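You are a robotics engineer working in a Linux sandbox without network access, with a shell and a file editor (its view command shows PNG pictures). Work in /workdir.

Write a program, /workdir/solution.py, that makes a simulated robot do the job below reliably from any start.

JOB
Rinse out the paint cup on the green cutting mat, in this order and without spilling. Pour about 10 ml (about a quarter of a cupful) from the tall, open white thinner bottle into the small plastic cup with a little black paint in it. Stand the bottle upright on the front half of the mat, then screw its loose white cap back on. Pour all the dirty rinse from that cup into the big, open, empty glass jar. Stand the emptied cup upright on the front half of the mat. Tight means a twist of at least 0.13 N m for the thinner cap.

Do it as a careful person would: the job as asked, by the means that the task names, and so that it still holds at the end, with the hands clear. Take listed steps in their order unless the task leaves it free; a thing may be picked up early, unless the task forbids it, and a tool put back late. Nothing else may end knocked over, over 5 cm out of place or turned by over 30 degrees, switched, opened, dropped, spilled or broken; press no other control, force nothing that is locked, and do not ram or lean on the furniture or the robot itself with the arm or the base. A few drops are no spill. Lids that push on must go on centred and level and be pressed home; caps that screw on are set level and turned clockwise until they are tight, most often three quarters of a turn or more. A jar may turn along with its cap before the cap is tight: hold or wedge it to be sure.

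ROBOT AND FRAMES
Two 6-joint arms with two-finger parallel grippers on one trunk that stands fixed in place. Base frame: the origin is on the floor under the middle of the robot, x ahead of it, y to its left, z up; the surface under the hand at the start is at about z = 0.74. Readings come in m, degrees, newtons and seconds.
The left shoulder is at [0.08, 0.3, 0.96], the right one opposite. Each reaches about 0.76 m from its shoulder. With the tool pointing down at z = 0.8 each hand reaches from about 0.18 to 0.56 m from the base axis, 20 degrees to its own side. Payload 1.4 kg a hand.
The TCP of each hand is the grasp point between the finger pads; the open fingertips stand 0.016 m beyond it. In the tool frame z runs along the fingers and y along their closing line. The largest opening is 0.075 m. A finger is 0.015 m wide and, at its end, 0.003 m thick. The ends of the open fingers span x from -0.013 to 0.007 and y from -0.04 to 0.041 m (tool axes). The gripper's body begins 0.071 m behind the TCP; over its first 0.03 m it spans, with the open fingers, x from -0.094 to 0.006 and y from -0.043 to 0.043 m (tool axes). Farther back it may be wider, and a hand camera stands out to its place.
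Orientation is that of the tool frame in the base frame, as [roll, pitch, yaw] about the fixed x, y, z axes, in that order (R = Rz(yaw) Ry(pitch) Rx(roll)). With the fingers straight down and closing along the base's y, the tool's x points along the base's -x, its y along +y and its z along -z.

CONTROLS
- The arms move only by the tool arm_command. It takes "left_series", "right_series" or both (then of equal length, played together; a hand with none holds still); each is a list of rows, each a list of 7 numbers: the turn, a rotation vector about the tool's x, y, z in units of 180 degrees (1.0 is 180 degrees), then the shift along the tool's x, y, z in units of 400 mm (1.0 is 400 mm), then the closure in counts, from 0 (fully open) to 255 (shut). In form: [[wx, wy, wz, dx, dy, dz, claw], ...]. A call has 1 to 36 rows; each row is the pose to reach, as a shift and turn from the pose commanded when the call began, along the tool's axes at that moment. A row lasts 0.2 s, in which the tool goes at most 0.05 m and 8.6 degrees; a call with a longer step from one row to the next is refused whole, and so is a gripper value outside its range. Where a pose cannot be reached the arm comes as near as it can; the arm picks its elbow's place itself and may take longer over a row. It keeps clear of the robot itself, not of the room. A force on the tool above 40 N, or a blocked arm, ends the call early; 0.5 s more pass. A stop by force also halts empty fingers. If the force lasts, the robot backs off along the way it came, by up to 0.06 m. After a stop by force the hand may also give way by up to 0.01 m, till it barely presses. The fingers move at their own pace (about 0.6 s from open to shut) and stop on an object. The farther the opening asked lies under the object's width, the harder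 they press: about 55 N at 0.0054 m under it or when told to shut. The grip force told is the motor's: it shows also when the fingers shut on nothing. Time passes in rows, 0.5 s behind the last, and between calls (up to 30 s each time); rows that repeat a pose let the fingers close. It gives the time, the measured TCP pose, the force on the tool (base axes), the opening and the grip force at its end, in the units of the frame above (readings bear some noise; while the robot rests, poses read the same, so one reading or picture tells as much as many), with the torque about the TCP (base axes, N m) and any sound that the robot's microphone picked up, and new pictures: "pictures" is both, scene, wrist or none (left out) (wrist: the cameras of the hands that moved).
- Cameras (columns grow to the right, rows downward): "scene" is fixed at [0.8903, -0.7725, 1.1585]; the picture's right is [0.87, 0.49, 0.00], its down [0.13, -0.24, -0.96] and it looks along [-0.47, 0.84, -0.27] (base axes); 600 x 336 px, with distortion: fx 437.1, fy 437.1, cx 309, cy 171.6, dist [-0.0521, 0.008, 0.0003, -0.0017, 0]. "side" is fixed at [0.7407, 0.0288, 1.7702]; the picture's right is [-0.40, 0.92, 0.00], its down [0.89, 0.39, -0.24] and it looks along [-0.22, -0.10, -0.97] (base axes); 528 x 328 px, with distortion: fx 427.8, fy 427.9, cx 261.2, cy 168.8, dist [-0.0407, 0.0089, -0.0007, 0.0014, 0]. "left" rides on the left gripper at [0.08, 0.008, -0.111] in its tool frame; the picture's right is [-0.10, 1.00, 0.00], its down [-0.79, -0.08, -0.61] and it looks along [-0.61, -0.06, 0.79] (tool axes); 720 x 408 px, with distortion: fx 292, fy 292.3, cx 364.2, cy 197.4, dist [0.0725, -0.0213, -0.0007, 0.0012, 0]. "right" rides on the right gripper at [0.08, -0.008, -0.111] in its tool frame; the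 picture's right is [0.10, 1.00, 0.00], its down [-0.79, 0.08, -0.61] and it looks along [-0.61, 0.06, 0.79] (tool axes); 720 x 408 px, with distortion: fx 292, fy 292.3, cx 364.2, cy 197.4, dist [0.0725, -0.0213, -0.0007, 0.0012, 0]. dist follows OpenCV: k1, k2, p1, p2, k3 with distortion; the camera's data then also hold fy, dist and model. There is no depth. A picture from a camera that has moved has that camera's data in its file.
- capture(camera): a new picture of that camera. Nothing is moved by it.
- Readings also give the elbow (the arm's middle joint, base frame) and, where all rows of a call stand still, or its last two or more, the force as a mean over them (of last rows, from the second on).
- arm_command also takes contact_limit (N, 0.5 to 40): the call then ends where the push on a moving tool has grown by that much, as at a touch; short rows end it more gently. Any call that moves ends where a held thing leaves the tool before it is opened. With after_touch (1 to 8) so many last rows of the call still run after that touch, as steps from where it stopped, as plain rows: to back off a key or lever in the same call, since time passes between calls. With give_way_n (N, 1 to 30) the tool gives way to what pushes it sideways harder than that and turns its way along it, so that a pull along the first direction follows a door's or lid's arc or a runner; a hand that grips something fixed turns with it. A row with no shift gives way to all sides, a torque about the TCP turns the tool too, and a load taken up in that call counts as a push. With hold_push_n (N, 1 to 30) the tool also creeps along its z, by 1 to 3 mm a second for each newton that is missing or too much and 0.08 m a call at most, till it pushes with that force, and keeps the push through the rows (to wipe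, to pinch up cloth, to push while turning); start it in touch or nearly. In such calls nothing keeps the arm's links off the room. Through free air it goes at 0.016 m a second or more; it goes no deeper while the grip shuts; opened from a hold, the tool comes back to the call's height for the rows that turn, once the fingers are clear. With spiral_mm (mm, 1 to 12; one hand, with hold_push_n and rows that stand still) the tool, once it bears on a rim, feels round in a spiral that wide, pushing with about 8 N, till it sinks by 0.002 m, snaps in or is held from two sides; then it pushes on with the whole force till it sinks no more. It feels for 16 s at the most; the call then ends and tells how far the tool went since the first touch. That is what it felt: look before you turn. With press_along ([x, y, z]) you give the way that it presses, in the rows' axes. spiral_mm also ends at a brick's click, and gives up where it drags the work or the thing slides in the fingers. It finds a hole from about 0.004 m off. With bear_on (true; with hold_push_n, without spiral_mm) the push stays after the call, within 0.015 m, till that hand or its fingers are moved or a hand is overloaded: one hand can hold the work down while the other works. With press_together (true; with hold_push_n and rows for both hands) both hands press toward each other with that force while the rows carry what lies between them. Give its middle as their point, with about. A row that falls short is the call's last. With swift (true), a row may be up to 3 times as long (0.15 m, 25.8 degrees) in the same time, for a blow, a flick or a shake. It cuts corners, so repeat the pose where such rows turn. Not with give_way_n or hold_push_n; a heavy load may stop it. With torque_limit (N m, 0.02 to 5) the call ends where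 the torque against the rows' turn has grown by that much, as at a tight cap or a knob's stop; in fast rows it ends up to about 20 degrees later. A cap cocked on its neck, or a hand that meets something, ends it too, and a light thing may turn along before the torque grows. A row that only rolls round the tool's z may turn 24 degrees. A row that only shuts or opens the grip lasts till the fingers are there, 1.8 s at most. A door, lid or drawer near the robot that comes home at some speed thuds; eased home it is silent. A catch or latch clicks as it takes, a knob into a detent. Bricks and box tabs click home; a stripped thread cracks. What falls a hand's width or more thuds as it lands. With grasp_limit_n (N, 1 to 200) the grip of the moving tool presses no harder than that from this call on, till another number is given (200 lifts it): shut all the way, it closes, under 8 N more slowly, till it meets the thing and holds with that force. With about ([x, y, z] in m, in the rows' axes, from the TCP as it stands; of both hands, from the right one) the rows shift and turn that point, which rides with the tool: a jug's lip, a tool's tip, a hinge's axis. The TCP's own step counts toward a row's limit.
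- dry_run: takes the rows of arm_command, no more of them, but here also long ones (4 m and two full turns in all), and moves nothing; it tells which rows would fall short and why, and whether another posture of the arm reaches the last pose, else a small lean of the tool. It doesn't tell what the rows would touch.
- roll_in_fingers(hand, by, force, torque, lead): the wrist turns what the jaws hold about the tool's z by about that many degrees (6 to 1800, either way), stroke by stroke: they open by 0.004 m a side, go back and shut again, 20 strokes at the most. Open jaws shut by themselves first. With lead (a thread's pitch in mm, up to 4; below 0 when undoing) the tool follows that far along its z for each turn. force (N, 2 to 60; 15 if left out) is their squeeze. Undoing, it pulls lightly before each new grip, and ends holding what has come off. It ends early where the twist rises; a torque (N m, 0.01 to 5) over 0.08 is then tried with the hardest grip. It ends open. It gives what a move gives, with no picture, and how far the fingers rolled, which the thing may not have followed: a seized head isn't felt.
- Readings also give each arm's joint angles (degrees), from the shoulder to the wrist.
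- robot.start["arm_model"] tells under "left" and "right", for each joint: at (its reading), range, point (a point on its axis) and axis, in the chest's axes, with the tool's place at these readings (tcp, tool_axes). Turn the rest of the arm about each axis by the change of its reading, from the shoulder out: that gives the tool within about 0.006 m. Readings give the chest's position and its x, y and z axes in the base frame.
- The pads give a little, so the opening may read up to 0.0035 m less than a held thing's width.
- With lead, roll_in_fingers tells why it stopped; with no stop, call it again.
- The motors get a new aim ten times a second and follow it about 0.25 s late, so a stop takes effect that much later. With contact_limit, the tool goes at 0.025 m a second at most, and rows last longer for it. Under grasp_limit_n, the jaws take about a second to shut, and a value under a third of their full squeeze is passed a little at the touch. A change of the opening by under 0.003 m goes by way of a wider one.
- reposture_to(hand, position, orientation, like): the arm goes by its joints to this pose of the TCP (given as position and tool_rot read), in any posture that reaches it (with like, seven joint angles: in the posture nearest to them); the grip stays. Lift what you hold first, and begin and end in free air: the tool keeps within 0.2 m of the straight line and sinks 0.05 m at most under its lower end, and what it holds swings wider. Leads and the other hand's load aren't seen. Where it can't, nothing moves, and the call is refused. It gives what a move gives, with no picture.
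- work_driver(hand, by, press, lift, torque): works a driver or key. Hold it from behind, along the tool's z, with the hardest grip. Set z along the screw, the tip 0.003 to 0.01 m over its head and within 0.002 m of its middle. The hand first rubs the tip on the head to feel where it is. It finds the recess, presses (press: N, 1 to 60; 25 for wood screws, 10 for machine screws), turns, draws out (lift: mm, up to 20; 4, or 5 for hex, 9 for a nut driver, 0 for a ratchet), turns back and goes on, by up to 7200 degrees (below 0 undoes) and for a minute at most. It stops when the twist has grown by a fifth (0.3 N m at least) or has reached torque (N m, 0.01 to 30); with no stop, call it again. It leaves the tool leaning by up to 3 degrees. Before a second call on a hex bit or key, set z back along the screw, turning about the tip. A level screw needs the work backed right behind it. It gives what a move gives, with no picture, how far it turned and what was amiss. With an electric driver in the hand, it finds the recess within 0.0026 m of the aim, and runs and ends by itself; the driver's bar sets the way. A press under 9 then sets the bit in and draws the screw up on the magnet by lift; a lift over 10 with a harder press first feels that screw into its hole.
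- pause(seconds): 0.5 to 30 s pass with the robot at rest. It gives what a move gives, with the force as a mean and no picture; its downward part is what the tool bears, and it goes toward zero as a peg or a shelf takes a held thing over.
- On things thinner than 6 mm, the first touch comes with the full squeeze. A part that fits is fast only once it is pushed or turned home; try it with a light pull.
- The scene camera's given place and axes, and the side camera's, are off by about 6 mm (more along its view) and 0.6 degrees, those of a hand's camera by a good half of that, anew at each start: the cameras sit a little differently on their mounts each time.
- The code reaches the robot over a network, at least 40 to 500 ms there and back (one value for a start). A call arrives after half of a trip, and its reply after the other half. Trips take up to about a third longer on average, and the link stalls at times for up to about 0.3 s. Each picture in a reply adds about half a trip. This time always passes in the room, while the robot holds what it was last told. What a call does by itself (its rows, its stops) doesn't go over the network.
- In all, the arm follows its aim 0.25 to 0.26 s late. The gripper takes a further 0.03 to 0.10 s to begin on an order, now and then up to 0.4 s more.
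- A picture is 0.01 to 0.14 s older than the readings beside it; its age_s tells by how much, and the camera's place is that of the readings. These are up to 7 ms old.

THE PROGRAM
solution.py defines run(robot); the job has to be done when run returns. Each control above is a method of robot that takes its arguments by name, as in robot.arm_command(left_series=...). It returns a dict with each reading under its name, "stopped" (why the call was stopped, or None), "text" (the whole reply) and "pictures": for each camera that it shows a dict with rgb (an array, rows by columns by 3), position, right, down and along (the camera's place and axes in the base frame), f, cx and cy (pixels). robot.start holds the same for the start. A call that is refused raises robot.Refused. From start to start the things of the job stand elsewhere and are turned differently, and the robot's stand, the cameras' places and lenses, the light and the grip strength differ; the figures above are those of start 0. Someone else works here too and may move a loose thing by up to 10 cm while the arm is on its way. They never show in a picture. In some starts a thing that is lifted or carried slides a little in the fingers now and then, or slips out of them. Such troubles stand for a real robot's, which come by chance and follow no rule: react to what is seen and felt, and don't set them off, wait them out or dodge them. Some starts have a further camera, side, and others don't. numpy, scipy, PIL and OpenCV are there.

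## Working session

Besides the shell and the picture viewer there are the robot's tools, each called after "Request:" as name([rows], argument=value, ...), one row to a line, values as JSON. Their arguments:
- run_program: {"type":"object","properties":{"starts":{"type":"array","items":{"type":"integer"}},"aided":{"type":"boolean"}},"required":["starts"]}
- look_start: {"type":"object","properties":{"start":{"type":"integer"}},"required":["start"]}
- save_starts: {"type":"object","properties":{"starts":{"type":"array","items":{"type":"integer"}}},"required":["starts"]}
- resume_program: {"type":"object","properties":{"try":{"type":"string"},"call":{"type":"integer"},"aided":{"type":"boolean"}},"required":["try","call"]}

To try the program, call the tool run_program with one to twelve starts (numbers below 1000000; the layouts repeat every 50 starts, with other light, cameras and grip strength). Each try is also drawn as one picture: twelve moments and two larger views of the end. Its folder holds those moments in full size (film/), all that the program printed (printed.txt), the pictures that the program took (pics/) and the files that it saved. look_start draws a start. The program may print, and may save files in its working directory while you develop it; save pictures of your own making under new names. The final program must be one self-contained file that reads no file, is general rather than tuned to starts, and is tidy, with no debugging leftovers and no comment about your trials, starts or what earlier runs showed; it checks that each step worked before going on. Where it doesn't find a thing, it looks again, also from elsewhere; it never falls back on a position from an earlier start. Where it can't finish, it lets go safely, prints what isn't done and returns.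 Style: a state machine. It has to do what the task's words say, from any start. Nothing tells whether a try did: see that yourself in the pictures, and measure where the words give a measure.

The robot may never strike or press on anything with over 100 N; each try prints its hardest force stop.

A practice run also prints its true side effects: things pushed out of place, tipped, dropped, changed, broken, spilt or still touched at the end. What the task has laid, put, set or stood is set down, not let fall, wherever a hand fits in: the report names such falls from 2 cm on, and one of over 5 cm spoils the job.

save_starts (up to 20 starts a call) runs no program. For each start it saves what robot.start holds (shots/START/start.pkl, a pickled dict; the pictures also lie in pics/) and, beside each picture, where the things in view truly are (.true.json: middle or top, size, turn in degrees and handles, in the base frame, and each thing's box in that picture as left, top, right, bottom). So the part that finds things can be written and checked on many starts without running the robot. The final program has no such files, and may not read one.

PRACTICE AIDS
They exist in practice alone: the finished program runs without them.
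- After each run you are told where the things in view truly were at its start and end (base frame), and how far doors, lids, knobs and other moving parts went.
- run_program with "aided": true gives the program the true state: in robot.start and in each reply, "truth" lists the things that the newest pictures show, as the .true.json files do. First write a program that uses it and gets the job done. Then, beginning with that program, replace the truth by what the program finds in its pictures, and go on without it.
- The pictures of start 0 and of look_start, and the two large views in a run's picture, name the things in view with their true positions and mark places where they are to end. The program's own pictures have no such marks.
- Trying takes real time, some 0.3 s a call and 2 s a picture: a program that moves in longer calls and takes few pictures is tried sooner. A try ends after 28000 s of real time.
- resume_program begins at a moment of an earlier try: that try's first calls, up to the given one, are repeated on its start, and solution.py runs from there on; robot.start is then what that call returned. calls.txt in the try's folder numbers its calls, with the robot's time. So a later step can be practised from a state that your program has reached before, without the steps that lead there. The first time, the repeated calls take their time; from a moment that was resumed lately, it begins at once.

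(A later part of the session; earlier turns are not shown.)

```bash
cd /workdir && cat src/e_plan.py
```

```text
# --------------------------------------------------------------------------- room for the arms

AMPLE_ROOM, GOOD_ROOM, LEAST_ROOM = 0.025, 0.018, 0.006
TRUNK_FRONT = 0.11
# Balls (x, y, z, radius) that cover the palm, its motors, and the camera with its boom.
HAND_BALLS = np.array([(x, y, -0.077, 0.016) for x in np.linspace(-0.08, -0.008, 4) for y in (-0.036, -0.012, 0.012, 0.036)]
                      + [(-0.044, 0, z, 0.036) for z in (-0.115, -0.145, -0.175)]
                      + [(x, y, -0.135 + 0.25 * x, 0.014) for x in (0, 0.025, 0.05) for y in (-0.014, 0.014)]
                      + [(0.086, y, -0.118, 0.021) for y in (-0.01, 0.01)])
# Radii of the balls that cover the wrist's motor, the forearm and the upper arm.
ARM_RADII = np.array([0.043, 0.036] + [0.045, 0.045, 0.045, 0.047, 0.053, 0.06, 0.068, 0.072] + [0.06, 0.05, 0.05])


def finger_balls(opening):
    balls = []
    for z in (0.015, 0.006, -0.004, -0.014, -0.024, -0.034, -0.045, -0.062):
        back, thick = (np.interp(-z, -FINGER_SECTIONS[:, 0], FINGER_SECTIONS[:, k]) for k in (1, 2))
        balls += [(x, side * (opening + thick) / 2, z, thick / 2) for side in (-1, 1)
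                  for x in np.linspace(FINGER_FRONT - thick / 3, back + thick / 2, int(2.5 - back / 0.025))]
    return np.array(balls)


def arm_balls(arm, q, opening, load=()):
    """Centres, for each row of q, and radii of the balls that cover fingers, load, hand and arm."""
    tools, slopes, joints = arm.chain(q)
    local = np.vstack([finger_balls(opening), np.pad(np.reshape(load, (-1, 3)), ((0, 0), (0, 1))), HAND_BALLS])
    hand = local[:, :3] @ tools[:, :3, :3].transpose(0, 2, 1) + tools[:, None, :3, 3]
    axis = slopes[:, 3:, 4] * np.sign(arm.axes[4] @ (arm.points[4] - arm.points[3]))
    corners = joints[:, 4] + 0.025 * axis, joints[:, 3], joints[:, 2], joints[:, 1]
    links = [np.linspace(a, b, count, endpoint=False, axis=1) for a, b, count in zip(corners, corners[1:], (2, 7, 4))]
    return np.concatenate([hand, *links], 1), np.concatenate([local[:, 3], ARM_RADII])


class Space:
    """The room that one arm has among the things, the clutter and the other arm.

    held names what it carries, and grip is that thing's pose in the tool frame.
    """

    def __init__(self, bench, arm, things, other_balls=None, held=None, grip=None):
        self.bench, self.arm, self.things, self.other_balls = bench, arm, things, other_balls
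        self.held, self.grip = held, grip

    def holding(self, name, grip):
        things = {key: frame for key, frame in self.things.items() if key != name}
        return Space(self.bench, self.arm, things, self.other_balls, name, grip)

    def beside(self, other_balls):
        return Space(self.bench, self.arm, self.things, other_balls, self.held, self.grip)

    def sweep(self, tools, opening=None):
        """Balls that cover the arm in all of these poses."""
        centres, radii = self.balls(self.arm.solve(tools)[0], opening)
        return centres.reshape(1, -1, 3), np.tile(radii, len(centres))

    def balls(self, q, opening=None):
        shape = SHAPES.get(self.held)
        load = transform(self.grip, shape.surface) if shape else ()
        return arm_balls(self.arm, q, opening or (2 * shape.radius if shape else FULL_OPENING), load)

    def gaps(self, points, spared=None, count=None):
        """How far points lie from all but the table; the first count of them may touch the spared thing."""
        gaps = self.bench.clutter_gap(points)
        for name, frame in self.things.items():
            gap = SHAPES[name].gap(transform(inverse(frame), points))
            if name == spared:
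                gap[..., :count] = 1
                gap += 0.012
            gaps = np.minimum(gaps, gap)
        if self.other_balls:
            centres, radii = self.other_balls
            apart, nearest = cKDTree(centres[0]).query(points, 4, distance_upper_bound=0.17)
            gaps = np.minimum(gaps, (apart - np.append(radii, 0)[nearest]).min(-1))
        return gaps

    def clearance(self, q, touching=None, opening=None):
        """The least gap for each row of q. The fingers and the load may touch the table and the named thing."""
        centres, radii = self.balls(q, opening)
        hand = len(radii) - len(ARM_RADII)
        delicate = hand - len(HAND_BALLS)
        table = self.bench.table_gap(centres)
        table[:, :hand] = np.minimum(table[:, :hand], centres[:, :hand, 0] - TRUNK_FRONT)
        table[:, :delicate] += AMPLE_ROOM if touching else 0
        return (np.minimum(table, self.gaps(centres, touching, delicate)) - radii).min(1)

    def room(self, courses, touching=None, opening=None):
        """For each course of tool poses, the least clearance; a joint near its limit counts as little."""
        courses = np.array(courses)
        room = np.full(len(courses), AMPLE_ROOM)
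        for step in reversed(range(courses.shape[1])):
            alive = np.nonzero(room > LEAST_ROOM)[0]
            if len(alive):
                q, margins = self.arm.solve(courses[alive, step])
                room[alive] = np.minimum(room[alive], 0.002 * margins)
                alive, q = alive[margins > 0], q[margins > 0]
            if len(alive):
                room[alive] = np.minimum(room[alive], self.clearance(q, touching, opening))
        return room

    def detour(self, goal, back, height, bulge):
        """Joint angles and margins of a way that draws back, rises to a height, crosses over and comes down.

        Midway it bulges out from the shoulder. A held thing is kept upright on it.
        """
        arm, start = self.arm, self.arm.tool
        outward = [direction(bearing(arm, end[:3, 3])) for end in (start, goal)]
        first, last = (shifted(end, max(0, height - end[2, 3]) * UP - back * out) for end, out in zip((start, goal), outward))
        rise, crossing, descent = straight(start, first), straight(first, last), straight(last, goal)
        if self.held or bulge:
            arc = bulge * np.sin(np.linspace(0, np.pi, len(crossing) + 1)[1:])
            return arm.solve(rise + [shifted(tool, out * unit(sum(outward))) for tool, out in zip(crossing, arc)] + descent)
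        q, margins = arm.solve(rise + descent)
        return np.insert(q, len(rise), np.linspace(q[len(rise) - 1], q[len(rise)], 30), 0), margins

    def route(self, goal, least_height=0.0):
        """Joint angles along a free way to the tool pose, as direct as it can be; if possible, over least_height."""
        def length(detour):
            back, height, bulge = detour
            return back + height + abs(bulge) + 20 * max(0, least_height - height)

        arm, ends = self.arm, np.array([self.arm.tool[:3, 3], goal[:3, 3]])
        end_gaps = self.clearance(np.vstack([arm.q, arm.reach(goal)]))
        heights = np.append(np.arange(ends[:, 2].min(), 0.42, 0.02), 0.42)
        best, least_lack = None, 0.01
        for detour in sorted(itertools.product((0, 0.07, 0.14), heights, (0, -0.05, 0.05, -0.11, 0.11)), key=length):
            route, margins = self.detour(goal, *detour)
            if margins[1:].min() < 0:
                continue
            # Near a tight end the way may be as tight, but it has to open up from there.
            from_ends = np.linalg.norm(arm.chain(route)[0][:, None, :3, 3] - ends, axis=-1)
            wanted = np.minimum((end_gaps + 0.2 * from_ends).min(1) - 0.006, GOOD_ROOM)
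            lack = (wanted - self.clearance(route)).max()
            if lack < least_lack:
                best, least_lack = route, lack
            if lack < 0:
                break
        if best is None:
            raise Setback(f"there is no free way for the {arm.side} arm")
        return best


# --------------------------------------------------------------------------- plans

# A way to grasp: the tool's point that goes on the thing's axis, at which heights and pitches,
# the way in (along the heading and up), and the squeeze in newtons.
Grasp = namedtuple("Grasp", "point heights pitches approach force")
WEIGHTS = {"bottle": 2.0, "cap": 0.0, "cup": 0.15}
GRASPS = {"bottle": Grasp((0, 0, -0.002), (0.105, 0.115, 0.095), (18, 23, 12), (-0.075, 0.015), 40),
          "cap": Grasp((0.002, 0, 0.0105), (0.0105,), (54, 47, 62, 70), (-0.03, 0.05), 40),
          "cup": Grasp((-0.005, 0, 0.003), (0.033,), (50, 42, 60, 75), (-0.04, 0.045), 12)}
STEADYING = Grasp((0, 0, 0.004), (0.055, 0.065, 0.075), (14, 19, 9), (-0.06, 0.012), 40)
Reach = namedtuple("Reach", "arm before tool")
Choice = namedtuple("Choice", "merit value")
CARRY_HEIGHT = 0.05
READY_TILT = 64
POUR_TILTS = np.array([0, 20, 40, 55, 70, 80, 90, 100, 108])


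def first_choice(choices):
    """The best of the choices, or the first that has good room."""
    best = None
    for choice in filter(None, choices):
        best = choice if best is None or choice.merit > best.merit else best
        if best.merit >= GOOD_ROOM:
            break
    return best


def weakest(choice, *conditions):
    """The choice, rated by the worst of it and of what must go with it."""
    return Choice(min(each.merit for each in (choice, *conditions)), choice.value) if choice and all(conditions) else None


def decided(choice, purpose):
    if not choice:
        raise Setback(f"there is no room to {purpose}")
    return choice.value


def ranked(values, room, penalties):
    """The values that have enough room, by their room less their penalty."""
    merits = room - penalties
    return [Choice(merits[k], values[k]) for k in np.argsort(-merits) if room[k] > LEAST_ROOM]


def choose(values, room, penalties):
    return first_choice(ranked(values, room, penalties))


def bearing(arm, place):
    return heading_of(place[:2] - arm.points[0, :2])


def plan_grasp(space, name, grasp, pitches=None):
    """The tool poses before and at the grasp."""
    place = space.things[name][:3, 3]
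    courses, penalties = [], []
    for swing, (rank, height), pitch in itertools.product(range(-72, 73, 8), enumerate(grasp.heights),
                                                          pitches or grasp.pitches):
        heading = bearing(space.arm, place) + swing
        tool = tool_at(place + height * UP, heading, pitch, grasp.point)
        away = grasp.approach[0] * direction(heading) + grasp.approach[1] * UP
        courses.append([shifted(tool, away), shifted(tool, away / 2), tool, shifted(tool, CARRY_HEIGHT * UP)])
        penalties.append(1e-4 * abs(swing) + 0.001 * (rank + grasp.pitches.index(pitch)))
    return choose([Reach(space.arm, *course[::2]) for course in courses], space.room(courses, name), np.array(penalties))


class Pour(namedtuple("Pour", "vessel target place heading spin")):
    """A way to pour from one shape into another that stands at a place.

    The vessel tilts toward the heading and is spun about its own axis by spin.
    """

    def at(self, tilt):
        """The vessel's pose, with its lip as low as leaves a safe gap."""
        vessel, target = self.vessel, self.target
        axes = about_z(self.heading) @ about_y(tilt)
        lip = self.place + (target.height + 0.014) * UP - 0.25 * target.profile[-1, 0] * direction(self.heading)
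        frame = pose(axes, lip - axes @ (vessel.profile[-1, 0], 0, vessel.height))
        points = transform(frame, vessel.surface) - self.place
        aside = np.hypot(points[:, 0], points[:, 1]) - target.radius
        floor = np.maximum(np.interp(aside, (0.002, 0.01, 0.05), (target.height + 0.012, target.height, 0.014)),
                           np.interp(tilt, (40, READY_TILT), (CARRY_HEIGHT, 0)))
        return pose(axes @ about_z(self.spin), frame[:3, 3] + max(0, (floor - points[:, 2]).max()) * UP)


def plan_pours(space, target):
    """Ways to pour from the held vessel: which way to tilt it, and over which part of its rim."""
    place, release = space.things[target][:3, 3], inverse(space.grip)
    shape, ahead = SHAPES[space.held], facing(release)
    # A cup's fingers flank its rim, so it must pour between them.
    sides = range(-48, 49, 16) if shape is CUP else (-120, -105, -90, -75, -60, -45, 45, 60, 75, 90, 105, 120)
    pours, courses, penalties = [], [], []
    for heading in range(0, 360, 10):
        pour = Pour(shape, SHAPES[target], place, heading, 0)
        frames = np.array([pour.at(tilt) for tilt in POUR_TILTS])
        for side in sides:
            pours.append(pour._replace(spin=side - ahead))
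            courses.append(frames @ pose(about_z(side - ahead), 0) @ release)
            across = abs(direction(heading) @ direction(bearing(space.arm, place)))
            penalties.append(0.003 * across + (3e-6 * side ** 2 if shape is CUP else 5e-5 * abs(abs(side) - 75)))
    return ranked(pours, space.room(courses, target), np.array(penalties))


def plan_pour(space, target, other):
    """The best way to pour; from the bottle, it must be one that the other arm can watch."""
    pours = plan_pours(space, target)
    if space.held == "cup":
        return first_choice(pours)
    watching = Space(space.bench, other, space.things)
    return first_choice(weakest(pour, plan_watch(watching, space, pour.value)) for pour in pours[:30])


def plan_take_and_pour(space, name, target, other):
    """A grasp of the vessel with which it can then be poured into the target."""
    def with_pour(grasp):
        holding = space.holding(name, inverse(grasp.value.tool) @ space.things[name])
        return weakest(grasp, plan_pour(holding, target, other))

    grasps = (plan_grasp(space, name, GRASPS[name], [pitch]) for pitch in GRASPS[name].pitches)
    return first_choice(map(with_pour, filter(None, grasps)))


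def plan_set_down(space, site):
    """The pose in which the held thing is best stood on the site."""
    release = inverse(space.grip)
    ahead = bearing(space.arm, site) - facing(release)
    swings = np.arange(-72, 73, 12)
    frames = [pose(about_z(ahead + swing), site) for swing in swings]
    courses = [[shifted(frame @ release, 0.03 * UP), frame @ release] for frame in frames]
    exits = [[backed_off(course[1], GRASPS[space.held])] for course in courses]
    empty = Space(space.bench, space.arm, space.things, space.other_balls)
    return choose(frames, np.minimum(space.room(courses, space.held, FULL_OPENING), empty.room(exits, space.held)),
                  1e-4 * np.abs(swings))


def backed_off(tool, grasp):
    return shifted(tool, grasp.approach[0] * direction(facing(tool)) + grasp.approach[1] * UP)


def free_sites(space, radius):
    """Places on the front half of the mat for a thing of this radius, and the bare mat around each."""
    bench = space.bench
    sites = cells_in(bench.low + (0.04, 0), bench.high, 0.015).reshape(-1, 3)
    sites = sites[bench.on_front_half(sites, 0.015)]
    spare = np.minimum(space.gaps(sites), space.gaps(sites + 0.036 * UP)) - radius
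    return sites[spare > 0.008], spare[spare > 0.008]


def plan_site(space, *prospects):
    """Where to stand the held thing. Each prospect plans a later step for the things as they then stand."""
    def test(stage, frame):
        if stage == 0:
            return plan_set_down(space, frame[:3, 3])
        return weakest(Choice(1, frame), prospects[stage - 1]({**space.things, space.held: frame}))

    # Best first: a site is only tested further while no other promises more.
    queue = [(-min(spare - 0.003, GOOD_ROOM), 0, distance(site, space.arm.tool[:3, 3]), rank, standing(site))
             for rank, (site, spare) in enumerate(zip(*free_sites(space, SHAPES[space.held].radius)))]
    heapq.heapify(queue)
    while queue:
        bound, passed, way, rank, frame = heapq.heappop(queue)
        if -passed > len(prospects):
            return Choice(-bound, frame)
        if choice := test(-passed, frame):
            heapq.heappush(queue, (max(bound, -choice.merit), passed - 1, way, rank, choice.value))
    return None


# Heights of the cap's lower edge when it hovers over the neck, has caught on it, is set on it and is screwed home.
CAP_HOVER, CAP_CAUGHT, CAP_SET, CAP_HOME = 0.195, 0.175, 0.169, 0.166
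STROKE = 60
Capping = namedtuple("Capping", "arm pitch heading hold")


def stroke_pose(place, heading, pitch, lift=0.0):
    return tool_at(place + (CAP_HOME + 0.0065 + lift) * UP, heading, pitch, GRASPS["cap"].point)


def plan_capping(space, holder, pitches):
    """For each pitch, the heading at which the strokes begin, and the other arm's low grasp of the bottle."""
    steadying = Space(space.bench, holder, space.things)
    hold = plan_grasp(steadying, "bottle", STEADYING)
    place, swings = space.things["bottle"][:3, 3], np.arange(-48, 49, 8)
    headings = bearing(space.arm, place) + STROKE / 2 + swings
    for pitch in pitches if hold else ():
        courses = [[stroke_pose(place, heading - turn, pitch, lift)
                    for turn, lift in ((0, 0.04), (STROKE, 0.04), (STROKE / 2, 0), (0, 0), (STROKE, 0))]
                   for heading in headings]
        room = space.beside(steadying.sweep(hold.value.tool, 2 * BOTTLE.radius)).room(courses, "bottle", 0.05)
        yield weakest(choose([Capping(space.arm, pitch, heading, hold.value) for heading in headings],
                             room, 1e-4 * np.abs(swings)), hold)


def plan_take_cap(space, holder):
    """A grasp of the cap with which it can be screwed on while the other arm steadies the bottle."""
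    grasp = GRASPS["cap"]
    return first_choice(weakest(plan_grasp(space, "cap", grasp, [capping.value.pitch]), capping)
                        for capping in filter(None, plan_capping(space, holder, grasp.pitches)))


def look_pose(arm, target, reach, elevation, heading, dip=15):
    """The tool pose whose camera sees the target dip degrees under the middle of its picture."""
    camera = target - reach * (about_z(heading) @ about_y(elevation))[:, 0]
    return tool_at(camera, heading, elevation + 37.7 - dip, arm.mount[:3, 3])


def plan_look(space, target, subject, reach, elevation, heading):
    """A pose, near the one asked for, from which the camera has a free sight of the subject at the target."""
    options = np.array(list(itertools.product((1, 1.15, 1.3, 1.5, 1.75, 2), (0, -12, -6, 6, 14),
                                              range(-60, 61, 15), (15, 24, 4))))
    tools = np.array([look_pose(space.arm, target, reach * further, elevation + higher, heading + aside, dip)
                      for further, higher, aside, dip in options])
    sight = np.linspace(target, (tools @ space.arm.mount)[:, :3, 3], 30, axis=1)[:, 3:]
    room = space.room(tools[:, None])
    if subject:
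        room = np.minimum(room, space.gaps(sight, subject).min(1) - 0.008)
    return choose(tools, room, np.abs(options - (1, 0, 0, 15)) @ (0.012, 2e-4, 1e-4, 1e-4))


def plan_watch(space, pourer, pour, elevation=54):
    """Where the free hand sees into the cup while the bottle is poured; pourer is the other hand's space."""
    tools = np.array([pour.at(tilt) for tilt in np.linspace(READY_TILT, 92, 5)]) @ inverse(pourer.grip)
    return plan_look(space.beside(pourer.sweep(tools)), pour.place + 0.012 * UP, "cup", 0.25, elevation, pour.heading + 180)


def rest_pose(arm, middle):
    """Drawn back to the arm's own side, with the camera on the mat."""
    camera = arm.points[0] * (1, 1, 0) + (0.16, 0.11 * np.sign(arm.points[0, 1]), 0.35)
    return tool_at(camera, heading_of(middle - camera), 50, arm.mount[:3, 3])
```

```bash
cd /workdir && sed -n 1,330p src/f_job.py
```

```text
# --------------------------------------------------------------------------- skills

# A hand this high passes over anything that stands on the mat.
SAFE_HEIGHT = 0.26


class Hands:
    """What the robot can do on the bench: look, take, tilt and put down."""

    def __init__(self, robot):
        self.body = Body(robot)
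        self.bench = None
        self.pour = None

    def carrier(self, name):
        return next((arm for arm in self.body.arms if arm.held == name), None)

    def space(self, arm):
        other = self.body.other(arm)
        balls = Space(self.bench, other, {}, None, other.held, other.grip).balls(other.q[None], other.opening)
        return Space(self.bench, arm, self.bench.things, balls, arm.held, arm.grip)

    def travel(self, arm, goal, least_height=0.0):
        self.body.play({arm: arm.timed(self.space(arm).route(goal, least_height), 0.5 if arm.held else 1.0)})

    def park(self, arm, least_height=0.0):
        goal = rest_pose(arm, self.bench.middle)
        if distance(arm.tool[:3, 3], goal[:3, 3]) > 0.02:
            self.travel(arm, goal, least_height)

    def settle(self, arm, goal, tolerance, away=0.008 * UP):
        """Ends near the goal. Joints stick, so each correction backs off and comes anew."""
        self.body.move(arm, goal, 0.2, rest=1)
        for _ in range(4):
            note("settle", (arm.tool - goal)[:3, 3] * 1000, np.degrees(twist_between(goal, arm.tool)[3:]))
            if distance(arm.tool[:3, 3], goal[:3, 3]) < tolerance:
                break
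            self.body.follow(arm, through(arm.tool, shifted(goal, away), goal), 0.1, rest=1)

    def look(self, arm):
        view = self.body.look(arm)
        centres, radii = self.space(arm).other_balls
        view.obstruct(centres[0], radii)
        return view

    def lose(self, name):
        self.bench.doubted.add(name)
        raise Setback(f"the {name} is no longer where it stood")

    def check(self, arm):
        """Takes a view, and makes sure that nothing in it has been moved."""
        view = self.look(arm)
        for name in self.bench.vanished(view):
            note("vanished", name, view=view, frame=self.bench.things[name])
            self.lose(name)
        return view

    def confirm(self, arm, name):
        """Makes sure that the thing still stands where it was seen, and refines its place.

        Where its outline is faint, the other hand looks too.
        """
        view = self.check(arm)
        frame, sureness = recognise(view, name, self.bench.things[name])
        note("confirm", name, view.on_grid, sureness, (frame - self.bench.things[name])[:3, 3] * 1000, view=view, frame=frame)
        needed = 0.46 * 0.85 ** self.bench.false_alarms[name]
        if sureness < needed:
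            second = self.check(self.body.other(arm))
            note("second", name, second.on_grid, recognise(second, name, self.bench.things[name])[1], view=second, frame=self.bench.things[name])
            if sureness + recognise(second, name, self.bench.things[name])[1] < 1.65 * needed:
                self.lose(name)
        if sureness > 0.38:
            self.bench.things[name] = standing(frame[:2, 3])
        return view

    def watch(self, arm, name, reach, elevation, heading):
        target = transform(self.bench.things[name], SHAPES[name].height / 3 * UP)
        self.travel(arm, decided(plan_look(self.space(arm), target, name, reach, elevation, heading), f"see the {name}"))
        return self.confirm(arm, name)

    def measure_grip(self, arm):
        """Finds how the held thing sits in the fingers now."""
        shape = SHAPES[arm.held]
        for _ in range(3):
            if not arm.still_holds:
                raise Setback(f"the {arm.held} has slipped out of the fingers")
            view, before = self.look(arm), arm.load
            pivot = inverse(arm.grip)[2, 3]
            fits = [fit_shape([view], shape, before, 0.0015, 0.003, 1.5, pivot)]
            fits += [fit_shape([view], shape, before @ standing((0, 0), -slide), 0.003, 0.004, 5, pivot)
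                     for slide in np.arange(0, 0.2 * shape.height, 0.007)]
            frame, support = max(fits, key=lambda fit: fit[1] + 0.06 * (fit is fits[0]))
            note("grip", arm.held, support, arm.opening * 1000, twist_between(arm.grip, inverse(arm.tool) @ frame) * ([1000] * 3 + [57.3] * 3), np.array([f[1] for f in fits]), view=view, frame=frame)
            if support > 0.38:
                arm.grip = inverse(arm.tool) @ frame
                if distance(transform(before, pivot * UP), transform(frame, pivot * UP)) < 0.008:
                    break
            self.body.wait(arm, 4)
        return view

    def grasp(self, reach, name, force):
        """Closes the fingers on a standing thing, looking on the way in that it is still there."""
        arm, shape = reach.arm, SHAPES[name]
        planned = self.bench.things[name][:3, 3]
        self.watch(arm, name, 0.26, 25 if shape is BOTTLE else 45, facing(reach.tool))
        self.travel(arm, reach.before)
        self.confirm(arm, name)
        arm.way_out = reach.before
        self.settle(arm, shifted(reach.tool, self.bench.things[name][:3, 3] - planned), 0.003 if shape is BOTTLE else 0.002,
                    0.15 * (reach.before - reach.tool)[:3, 3])
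        self.confirm(arm, name)
        self.close_on(arm, name, force)

    def close_on(self, arm, name, force):
        self.body.set_grip(arm, 0, force)
        note("grasped", name, arm.opening * 1000)
        if not -0.009 < arm.opening - 2 * SHAPES[name].radius < 0.004:
            raise Setback(f"the fingers did not close on the {name}")

    def take(self, reach, name):
        arm = reach.arm
        self.grasp(reach, name, GRASPS[name].force)
        grip = inverse(arm.tool) @ self.bench.things.pop(name)
        off_centre = transform(grip, inverse(grip)[2, 3] * UP)[1]
        arm.held, arm.grip, arm.width, arm.way_out = name, shifted(grip, (0, -off_centre, 0)), arm.opening, None
        arm.lift, arm.lift_point = WEIGHTS[name], transform(grip, SHAPES[name].height / 4 * UP)
        self.body.move(arm, shifted(arm.tool, CARRY_HEIGHT * UP), 0.2, rest=2)
        self.measure_grip(arm)
        self.check(self.body.other(arm))

    def tilting(self, arm, tilt, pace):
        """The timed path that brings the held vessel to this tilt of the pour."""
        now = tilt_of(arm.load)
        tilts = np.linspace(now, tilt, int(abs(tilt - now) / 5) + 2)[1:]
        return arm.timed(arm.reach([self.pour.at(each) @ inverse(arm.grip) for each in tilts]), pace)

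    def tilt(self, arm, tilt, pace, **options):
        self.body.play({arm: self.tilting(arm, tilt, pace)}, **options)

    def splash(self, arm, tilt):
        """Tilts the bottle for a moment and back in one call, so that no delay can prolong the flow."""
        path, ready = self.tilting(arm, tilt, 0.5), arm.reach(self.pour.at(READY_TILT) @ inverse(arm.grip))
        if self.space(arm).clearance(path, "cup").min() < 0.002:
            raise Setback("there is no more room to tilt the bottle")
        way_back = path[::-1] + np.linspace(0, ready[0] - path[0], len(path))
        self.body.play({arm: np.vstack([path, path[-1], path[-1], way_back])}, learn=0, rest=3)

    def let_go(self, arm):
        arm.held, arm.lift = None, 0.0
        if arm.claw:
            self.body.set_grip(arm, FULL_OPENING)
        way_out, arm.way_out = arm.way_out, None
        if way_out is not None:
            self.body.move(arm, way_out, 0.3)

    def put_down(self, arm, *prospects):
        body, name = self.body, arm.held
        self.check(body.other(arm))
        frame = decided(plan_site(self.space(arm), *prospects) or plan_site(self.space(arm)), f"stand the {name}")
        note("site", name, frame[:2, 3] * 1000)
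        self.travel(arm, shifted(frame, 0.03 * UP) @ inverse(arm.grip))
        self.measure_grip(arm)
        for height, pace, lift in ((0.008, 0.15, arm.lift), (-0.0015, 0.05, arm.lift), (-0.0025, 0.02, 0.0)):
            arm.lift = lift
            body.move(arm, shifted(frame, height * UP) @ inverse(arm.grip), pace, learn=0.5 * (height > 0))
            note("down", (arm.load - frame)[:3, 3] * 1000, tilt_of(arm.load), arm.force)
        if arm.load[2, 3] > 0.012 or tilt_of(arm.load) > 8:
            raise Setback(f"the {name} does not come to stand on the mat")
        self.bench.things[name] = standing(arm.load[:2, 3])
        arm.way_out = backed_off(frame @ inverse(arm.grip), GRASPS[name])
        self.let_go(arm)
        self.confirm(arm, name)
        self.park(arm)


# --------------------------------------------------------------------------- the job

DOSE, LEAST_DOSE, DREGS = 10.0, 9.2, 0.8  # ml
FIRST_TILT, LAST_TILT = 83.5, 90
TIGHTENING_TORQUE = 0.2  # N m
TURNING_GRIP = 20  # N; with this squeeze the fingers slip before they could strip the thread
LEAST_CAP_TURN = 220
SHOULDER, WRIST = [1], [3, 4]
# Where the cap is slid to in search of the neck: to the side and ahead. Sight is least sure about the distance.
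SEARCH_PATTERN = 0.0011 * np.array([(aside, ahead) for aside in (0, 1, -1) for ahead in (-1, -2, -3, 0, 1, 2, 3)])
# Pairs of viewpoints for a survey: how far to the hand's own side it aims, how far it turns inward, its elevation.
VIEWPOINTS = (((0.13, 0, 48), (0.08, 40, 52)), ((0.18, -10, 58), (-0.05, 50, 46)), ((0.0, 20, 62), (-0.12, 35, 40)))


class Job(Hands):
    """The state machine. Each state is a method that returns the next state."""

    MOST_SETBACKS, MOST_STATES = 12, 70

    def __init__(self, robot):
        super().__init__(robot)
        self.paint, self.dosing_tilt = None, FIRST_TILT
        self.poured = self.dose_checked = self.cap_on = self.cap_tight = self.emptied = False
        self.capping = self.cup_place = None
        self.cap_turn = self.setbacks = 0

    def run(self):
        state = self.first_survey
        for _ in range(self.MOST_STATES):
            note("STATE", state.__name__, _time.process_time())
            try:
                state = state()
            except Setback as setback:
                print(f"{state.__name__}: {setback}")
                note("SETBACK", setback)
                self.setbacks += 1
                state = self.recover if self.bench and self.setbacks < self.MOST_SETBACKS else None
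            if state is None:
                break
        self.finish()

    def in_place(self, name):
        return bool(self.bench) and name in self.bench.things and self.bench.on_front_half(self.bench.things[name][:3, 3])

    def next_step(self):
        if self.paint is None:
            return self.measure_paint
        if self.carrier("bottle"):
            return self.stand_bottle if self.poured else self.pour_thinner
        if self.carrier("cap"):
            return self.steady_bottle
        if self.carrier("cup"):
            return self.empty_cup if self.cap_tight and not self.emptied else self.stand_cup
        if not (self.poured and self.in_place("bottle")):
            return self.take_bottle
        if not self.dose_checked:
            return self.check_dose
        if not self.cap_tight:
            return self.steady_bottle if self.cap_on else self.take_cap
        return self.inspect if self.emptied and self.in_place("cup") else self.take_cup

    # Plans for the steps, with whichever arm suits, for things that stand as given.

    def by_either_arm(self, things, first, plan):
        arms = first, self.body.other(first)
        return first_choice(plan(Space(self.bench, arm, things), other) for arm, other in (arms, arms[::-1]))

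    def plan_filling(self, things):
        return self.by_either_arm(things, self.body.left, lambda space, other: plan_take_and_pour(space, "bottle", "cup", other))

    def plan_closing(self, things):
        return self.by_either_arm(things, self.body.right, plan_take_cap if "cap" in things else
                                  lambda space, other: first_choice(plan_capping(space, other, GRASPS["cap"].pitches)))

    def plan_emptying(self, things):
        things = {name: frame for name, frame in things.items() if name != "cap"}
        return self.by_either_arm(things, self.body.right, lambda space, other: plan_take_and_pour(space, "cup", "jar", other))

    def plan_shifting(self, name):
        return self.by_either_arm(self.bench.things, self.body.left, lambda space, _: plan_grasp(space, name, GRASPS[name]))

    # The states.

    def first_survey(self):
        """Calibrates both arms on the mat's grid and finds the things."""
        body = self.body
        views = {name: View(picture) for name, picture in body.robot.start["pictures"].items()}
        for arm in body.arms:
            views[arm.side].attach(views[arm.side].pose @ inverse(arm.mount), arm.opening)
        self.bench = Bench(*mat_bounds(views.values()))
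        replies = [body.play({arm: arm.timed(arm.solve(look_pose(arm, *self.viewpoint(arm, *each)))[0], 1) for arm in body.arms},
                             rest=1, pictures="wrist") for each in VIEWPOINTS[0]]
        views = []
        for arm in body.arms:
            arm.mount = fit_mount([reply["pictures"][arm.side] for reply in replies], arm.mount)
            for reply in replies:
                arm.read(reply)
                views.append(body.look(arm, reply["pictures"][arm.side]))
        self.take_stock(views)
        for arm in body.arms:
            self.park(arm)
        return self.next_step()

    def viewpoint(self, arm, aside, inward, elevation):
        side = np.sign(arm.points[0, 1])
        return self.bench.middle + (0, side * aside, 0), 0.42, elevation, -side * inward

    def take_stock(self, views):
        bench, views = self.bench, [view for view in views if view.on_grid]
        if len(views) < 2:
            raise Setback("the mat's grid is not seen")
        names = [name for name in SHAPES if not (self.carrier(name) or name == "cap" and self.cap_on)]
        hands_free = not any(arm.held for arm in self.body.arms)
        if not bench.things:
            bench.low, bench.high = mat_bounds(views)
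        bench.take_stock(views, names, self.cup_place if self.emptied else None)
        if hands_free:
            bench.map_clutter(views)
        note("things", *[x for k, v in self.bench.things.items() for x in (k, v[:2, 3] * 1000)], view=views, things=dict(bench.things), bounds=(bench.low, bench.high))
        for name in names:
            if name not in bench.things and name != "spare cup":
                raise Setback(f"the {name} is not seen")

    def recover(self):
        """Stops any flow, draws the empty hands back and rights what is still held."""
        arms = sorted(self.body.arms, key=lambda arm: -arm.tool[2, 3])
        for arm in arms:
            if arm.held == "cup":
                self.cup_place = arm.load[:3, 3]
            if arm.still_holds and arm.held != "cap" and tilt_of(arm.load) > READY_TILT + 5:
                self.tilt(arm, READY_TILT, 0.6)
        for arm in arms:
            if not arm.still_holds:
                self.let_go(arm)
            if arm.held in (None, "cap"):
                self.park(arm, SAFE_HEIGHT)
        for arm in arms:
            if arm.held and arm.held != "cap" and self.pour and tilt_of(arm.load) > 15:
                self.tilt(arm, 0, 0.6)
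        return self.survey

    def survey(self):
        """Finds the things anew with the free hands; each survey looks from other places than the last."""
        views = []
        for arm in (arm for arm in self.body.arms if not arm.held):
            views.append(self.look(arm))
            for each in VIEWPOINTS[(self.setbacks - bool(self.body.origin is not None)) % len(VIEWPOINTS)]:
                target, *outlook = self.viewpoint(arm, *each)
                if choice := plan_look(self.space(arm), target, None, *outlook):
                    self.travel(arm, choice.value, SAFE_HEIGHT)
                    views.append(self.look(arm))
            self.park(arm, SAFE_HEIGHT)
        self.take_stock(views)
        return self.next_step()
```

```bash
cd /workdir && sed -n 330,616p src/f_job.py
```

```text
    def look_into_cup(self):
        """The millilitres in the cup, seen from close by."""
        place = self.bench.things["cup"][:3, 3]
        arm = min(self.body.arms, key=lambda arm: distance(arm.points[0], place))
        view = self.watch(arm, "cup", 0.2, 57, bearing(arm, place))
        self.park(arm)
        note("left", liquid_in(view, self.bench.things["cup"]), view=view, frame=self.bench.things["cup"])
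        return liquid_in(view, self.bench.things["cup"]) or 0.0

    def check_paint_cup(self):
        """Makes sure that the cup is the one with the paint; gives the millilitres in it."""
        amount = self.look_into_cup()
        if amount < DREGS:
            self.lose("cup")
        return amount

    def measure_paint(self):
        self.paint = self.check_paint_cup()
        return self.next_step()

    def take_bottle(self):
        plan = self.plan_shifting("bottle") if self.poured else self.plan_filling(self.bench.things)
        if not plan and not self.poured:
            return self.take_cup
        self.take(decided(plan, "take the bottle"), "bottle")
        return self.next_step()

    def pour_thinner(self):
        arm = self.carrier("bottle")
        watcher = self.body.other(arm)
        plan = plan_pour(self.space(arm), "cup", watcher)
        if not plan:
            return self.stand_bottle
        self.pour = plan.value
        self.travel(arm, self.pour.at(0) @ inverse(arm.grip), arm.tool[2, 3] - arm.load[2, 3] + CARRY_HEIGHT)
        self.check(watcher)
        for tilt in (35, READY_TILT):
            self.tilt(arm, tilt, 0.6)
            self.measure_grip(arm)
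        outlook = plan_watch(self.space(watcher), self.space(arm), self.pour, (54, 57, 49)[self.setbacks % 3])
        self.travel(watcher, decided(outlook, "watch the cup"))
        self.confirm(watcher, "cup")
        self.pour = self.pour._replace(place=self.bench.things["cup"][:3, 3])
        note("pour", self.pour[3:], self.paint)
        self.dose(arm, watcher)
        self.poured = True
        self.park(watcher)
        self.tilt(arm, 0, 0.6)
        self.measure_grip(arm)
        return self.next_step()

    def thinner_in_cup(self, watcher):
        view = self.check(watcher)
        amount = liquid_in(view, self.bench.things["cup"])
        note("level", amount, tilt_of(self.body.other(watcher).load), view=view, frame=self.bench.things["cup"], bottle=self.body.other(watcher).load)
        if amount is None:
            raise Setback("the level in the cup is not seen")
        return amount - self.paint

    def dose(self, arm, watcher):
        """Pours splash by splash, sizing each by what the last one brought into the cup."""
        self.dosing_tilt = max(FIRST_TILT, self.dosing_tilt - 1)
        amount = max(0, self.thinner_in_cup(watcher))
        while amount < LEAST_DOSE:
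            if self.dosing_tilt > LAST_TILT:
                raise Setback("no thinner is seen running into the cup")
            self.measure_grip(arm)
            note("splash", self.dosing_tilt, 0)
            self.splash(arm, self.dosing_tilt)
            gain = self.thinner_in_cup(watcher) - amount
            if gain < -2.5:
                raise Setback("the level in the cup is not clear")
            amount = max(0, amount + gain)
            # The flow grows with the square of the tilt beyond its onset, which rises as the bottle empties.
            gain, wanted = max(gain, 0), np.clip(DOSE - amount, 0, 2.6)
            self.dosing_tilt += 0.35 * (np.sqrt(wanted) - np.sqrt(gain)) + 0.065 * gain

    def check_dose(self):
        self.poured = self.dose_checked = self.check_paint_cup() - self.paint > LEAST_DOSE - 1
        return self.next_step()

    def stand_bottle(self):
        prospects = [] if self.cap_tight else [self.plan_closing]
        unhindered = not self.emptied and self.plan_emptying(self.bench.things)

        def leaves_cup_free(things):
            plan = self.plan_emptying(things)
            return Choice(AMPLE_ROOM - unhindered.merit + plan.merit if plan else 0, None)

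        if unhindered:
            prospects.append(leaves_cup_free)
        self.put_down(self.carrier("bottle"), *(prospects if self.poured else [self.plan_filling]))
        return self.next_step()

    def take_cap(self):
        plan = self.plan_closing(self.bench.things)
        if not plan:
            return self.take_bottle
        self.take(plan.value, "cap")
        return self.next_step()

    def steady_bottle(self):
        """One hand goes over the neck, and the other holds the bottle so that it cannot turn."""
        things, arm = self.bench.things, self.carrier("cap")
        if arm:
            pitch = tilt_of(inverse(arm.grip)) - 90
            plan = first_choice(plan_capping(Space(self.bench, arm, things), self.body.other(arm), [pitch]))
        else:
            plan = self.plan_closing(things)
        if not (plan and self.in_place("bottle")):
            if arm:
                self.put_down(arm)
            return self.take_bottle
        self.capping = arm, pitch, heading, hold = plan.value
        self.travel(arm, stroke_pose(things["bottle"][:3, 3], heading - STROKE, pitch, 0.045), CAP_HOVER + 0.03)
        self.grasp(hold, "bottle", STEADYING.force)
        self.find_neck()
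        return self.tighten_cap if self.cap_on else self.set_cap_on

    def find_neck(self):
        arm, pitch, heading, _ = self.capping
        frame, views = self.bench.things["bottle"], []
        for turn in (STROKE, 0):
            self.body.move(arm, stroke_pose(frame[:3, 3], heading - turn, pitch, 0.033), 0.6)
            views.append(self.measure_grip(arm) if arm.held else self.look(arm))
        frame, _ = fit_shape(views, BOTTLE, frame, 0.003)
        shape, height, play = (CAP, (CAP_SET + CAP_HOME) / 2, 0.002) if self.cap_on else (NECK, 0, 0.0005)
        found, support = fit_shape(views, shape, shifted(frame, height * UP), 0.0015, play)
        note("neck", support, (frame - self.bench.things["bottle"])[:3, 3] * 1000, (found - frame)[:3, 3] * 1000, [v.on_grid for v in views], view=views, frame=found)
        if support < 0.4:
            self.cap_on = False
            raise Setback("the top of the bottle does not look as it should")
        self.bench.things["bottle"] = standing(found[:2, 3])

    def steer_cap(self, arm, place):
        """Brings the held cap over the place by the wrist alone; ends early if it sinks over the neck."""
        for _ in range(6):
            miss = (place - arm.load[:3, 3])[:2]
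            note("steer", miss * 1000, arm.load[2, 3] * 1000, arm.force[2])
            if np.linalg.norm(miss) < 0.0004 or arm.load[2, 3] < CAP_CAUGHT:
                break
            self.body.inch(arm, WRIST, [0, 1], 0.8 * miss)

    def feel_for_neck(self, arm, neck):
        """Lowers the cap lightly; if it bears on the rim, slides it about. Tells whether it sank over the neck."""
        self.body.inch(arm, SHOULDER, [2], [-0.003])
        self.steer_cap(arm, neck)
        for _ in range(2):
            if arm.load[2, 3] > CAP_CAUGHT:
                self.body.inch(arm, SHOULDER, [2], [CAP_CAUGHT - 0.001 - arm.load[2, 3]])
        for aside, ahead in SEARCH_PATTERN:
            if arm.load[2, 3] < CAP_CAUGHT:
                break
            self.steer_cap(arm, neck + about_z(facing(arm.tool)) @ (ahead, aside, 0))
        note("felt", (arm.load[:3, 3] - neck) * 1000)
        return arm.load[2, 3] < CAP_CAUGHT

    def set_cap_on(self):
        """Sets the cap level on the neck and starts it on its thread."""
        body, arm, heading = self.body, self.capping.arm, self.capping.heading
        neck = self.bench.things["bottle"][:3, 3]

        def tool(place, height, turn=0):
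            release = inverse(arm.grip)
            return pose(about_z(heading - turn - facing(release)), [*place[:2], height]) @ release

        for _ in range(2):
            self.settle(arm, tool(neck, BOTTLE.height + 0.009), 0.003)
            if self.feel_for_neck(arm, neck):
                arm.lift = -3
                body.move(arm, tool(arm.load[:3, 3], CAP_SET - 0.001), 0.04, learn=0)
                view = self.measure_grip(arm)
                note("seat", (arm.load[:3, 3] - neck) * 1000, tilt_of(arm.load), arm.force, view=view, frame=arm.load)
            if arm.load[2, 3] < CAP_SET + 0.003 and tilt_of(arm.load) < 7:
                turns = [tool(neck, CAP_SET - 0.002, turn) for turn in range(0, STROKE + 1, 5)]
                self.cap_turn = 0
                if self.turn_cap(turns[1:]):
                    arm.lift = 0.0
                    body.move(arm, tool(neck, CAP_SET, STROKE), 0.1, learn=0)
                    self.cap_on, arm.held = True, None
                    return self.tighten_cap
                body.move(arm, turns[0], 0.5, learn=0)
            arm.lift = 0.0
            body.move(arm, shifted(arm.tool, (CAP_HOVER - arm.load[2, 3]) * UP), 0.15, learn=0)
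            self.measure_grip(arm)
        raise Setback("the cap does not go onto the neck")

    def turn_cap(self, tools):
        """Turns the gripped cap through these tool poses; tells whether it went along freely."""
        arm = self.capping.arm
        start = arm.tool
        try:
            self.body.follow(arm, tools, 0.7, learn=0, torque_limit=TIGHTENING_TORQUE)
            return True
        except Stop as stop:
            note("stop", str(stop)[:17])
            if "torque" not in str(stop):
                raise
            return False
        finally:
            self.cap_turn = max(0, self.cap_turn - np.degrees(twist_between(start, arm.tool)[5]))
            note("stroke", self.cap_turn, (transform(arm.tool, GRASPS["cap"].point) - self.bench.things["bottle"][:3, 3]) * 1000, arm.torque[2], self.capping.hold.arm.torque[2])

    def make_stroke(self, turns):
        """Takes a new grip of the cap and turns it; tells whether it went along freely."""
        arm, pitch, heading, _ = self.capping
        first, *others = (stroke_pose(self.bench.things["bottle"][:3, 3], heading - turn, pitch) for turn in turns)
        arm.way_out = shifted(first, 0.03 * UP)
        self.body.set_grip(arm, 0.045)
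        self.body.follow(arm, straight(arm.tool, first, GRASPS["cap"].point))
        self.settle(arm, first, 0.002)
        self.close_on(arm, "cap", TURNING_GRIP)
        return self.turn_cap(others)

    def tighten_cap(self):
        """Turns the cap stroke by stroke until it has withstood the tightening torque twice running."""
        arm, hold, free = self.capping.arm, self.capping.hold, []
        while free[-2:] != [False, False]:
            if len(free) > 12:
                raise Setback("the cap does not become tight")
            free.append(self.make_stroke(range(0, STROKE + 1, 5)))
        if self.cap_turn < LEAST_CAP_TURN:
            for _ in range(int(self.cap_turn / STROKE) + 2):
                self.make_stroke(range(STROKE, -1, -5))
            raise Setback("the cap bound before it was home, and has been turned back")
        self.cap_tight = True
        for step in (self.let_go, self.park):
            step(arm)
            step(hold.arm)
        return self.next_step()

    def take_cup(self):
        if not self.emptied:
            self.check_paint_cup()
        plan = self.cap_tight and not self.emptied and self.plan_emptying(self.bench.things)
        self.take(decided(plan or self.plan_shifting("cup"), "take the cup"), "cup")
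        return self.next_step()

    def empty_cup(self):
        arm = self.carrier("cup")
        plan = plan_pour(self.space(arm), "jar", self.body.other(arm))
        if not plan:
            return self.stand_cup
        self.pour = plan.value
        self.travel(arm, self.pour.at(0) @ inverse(arm.grip))
        self.measure_grip(arm)
        self.confirm(arm, "jar")
        self.pour = self.pour._replace(place=self.bench.things["jar"][:3, 3])
        for tilt, pace, rest in ((35, 0.5, 0), (65, 0.2, 0), (108, 0.3, 12)):
            self.tilt(arm, tilt, pace, rest=rest)
            self.measure_grip(arm)
        self.tilt(arm, 0, 0.7)
        self.emptied = True
        return self.next_step()

    def stand_cup(self):
        arm = self.carrier("cup")
        prospects = [] if self.emptied else [self.plan_emptying if self.poured else self.plan_filling]
        self.put_down(arm, *prospects)
        self.cup_place = self.bench.things["cup"][:3, 3]
        return self.next_step()

    def inspect(self):
        """Looks that the cup is empty, and that all still stands where it was put."""
        self.emptied = self.look_into_cup() < DREGS
        for arm in self.body.arms:
            self.check(arm)
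        return None if self.emptied else self.take_cup

    def finish(self):
        """Puts down what is still held, draws the hands back and tells what is not done."""
        for arm in sorted(self.body.arms, key=lambda arm: (arm.still_holds, -arm.tool[2, 3])) if self.bench else ():
            try:
                if arm.still_holds:
                    self.put_down(arm)
                self.let_go(arm)
                self.park(arm, SAFE_HEIGHT)
            except Setback as setback:
                print(f"The {arm.side} hand stays where it is: {setback}")
        steps = {"pouring the thinner": self.poured, "standing the bottle": self.poured and self.in_place("bottle"),
                 "screwing the cap on": self.cap_tight, "emptying the cup": self.emptied,
                 "standing the cup": self.emptied and self.in_place("cup")}
        undone = [step for step, done in steps.items() if not done]
        print("Not done: " + ", ".join(undone) if undone else "All steps are done.")
```

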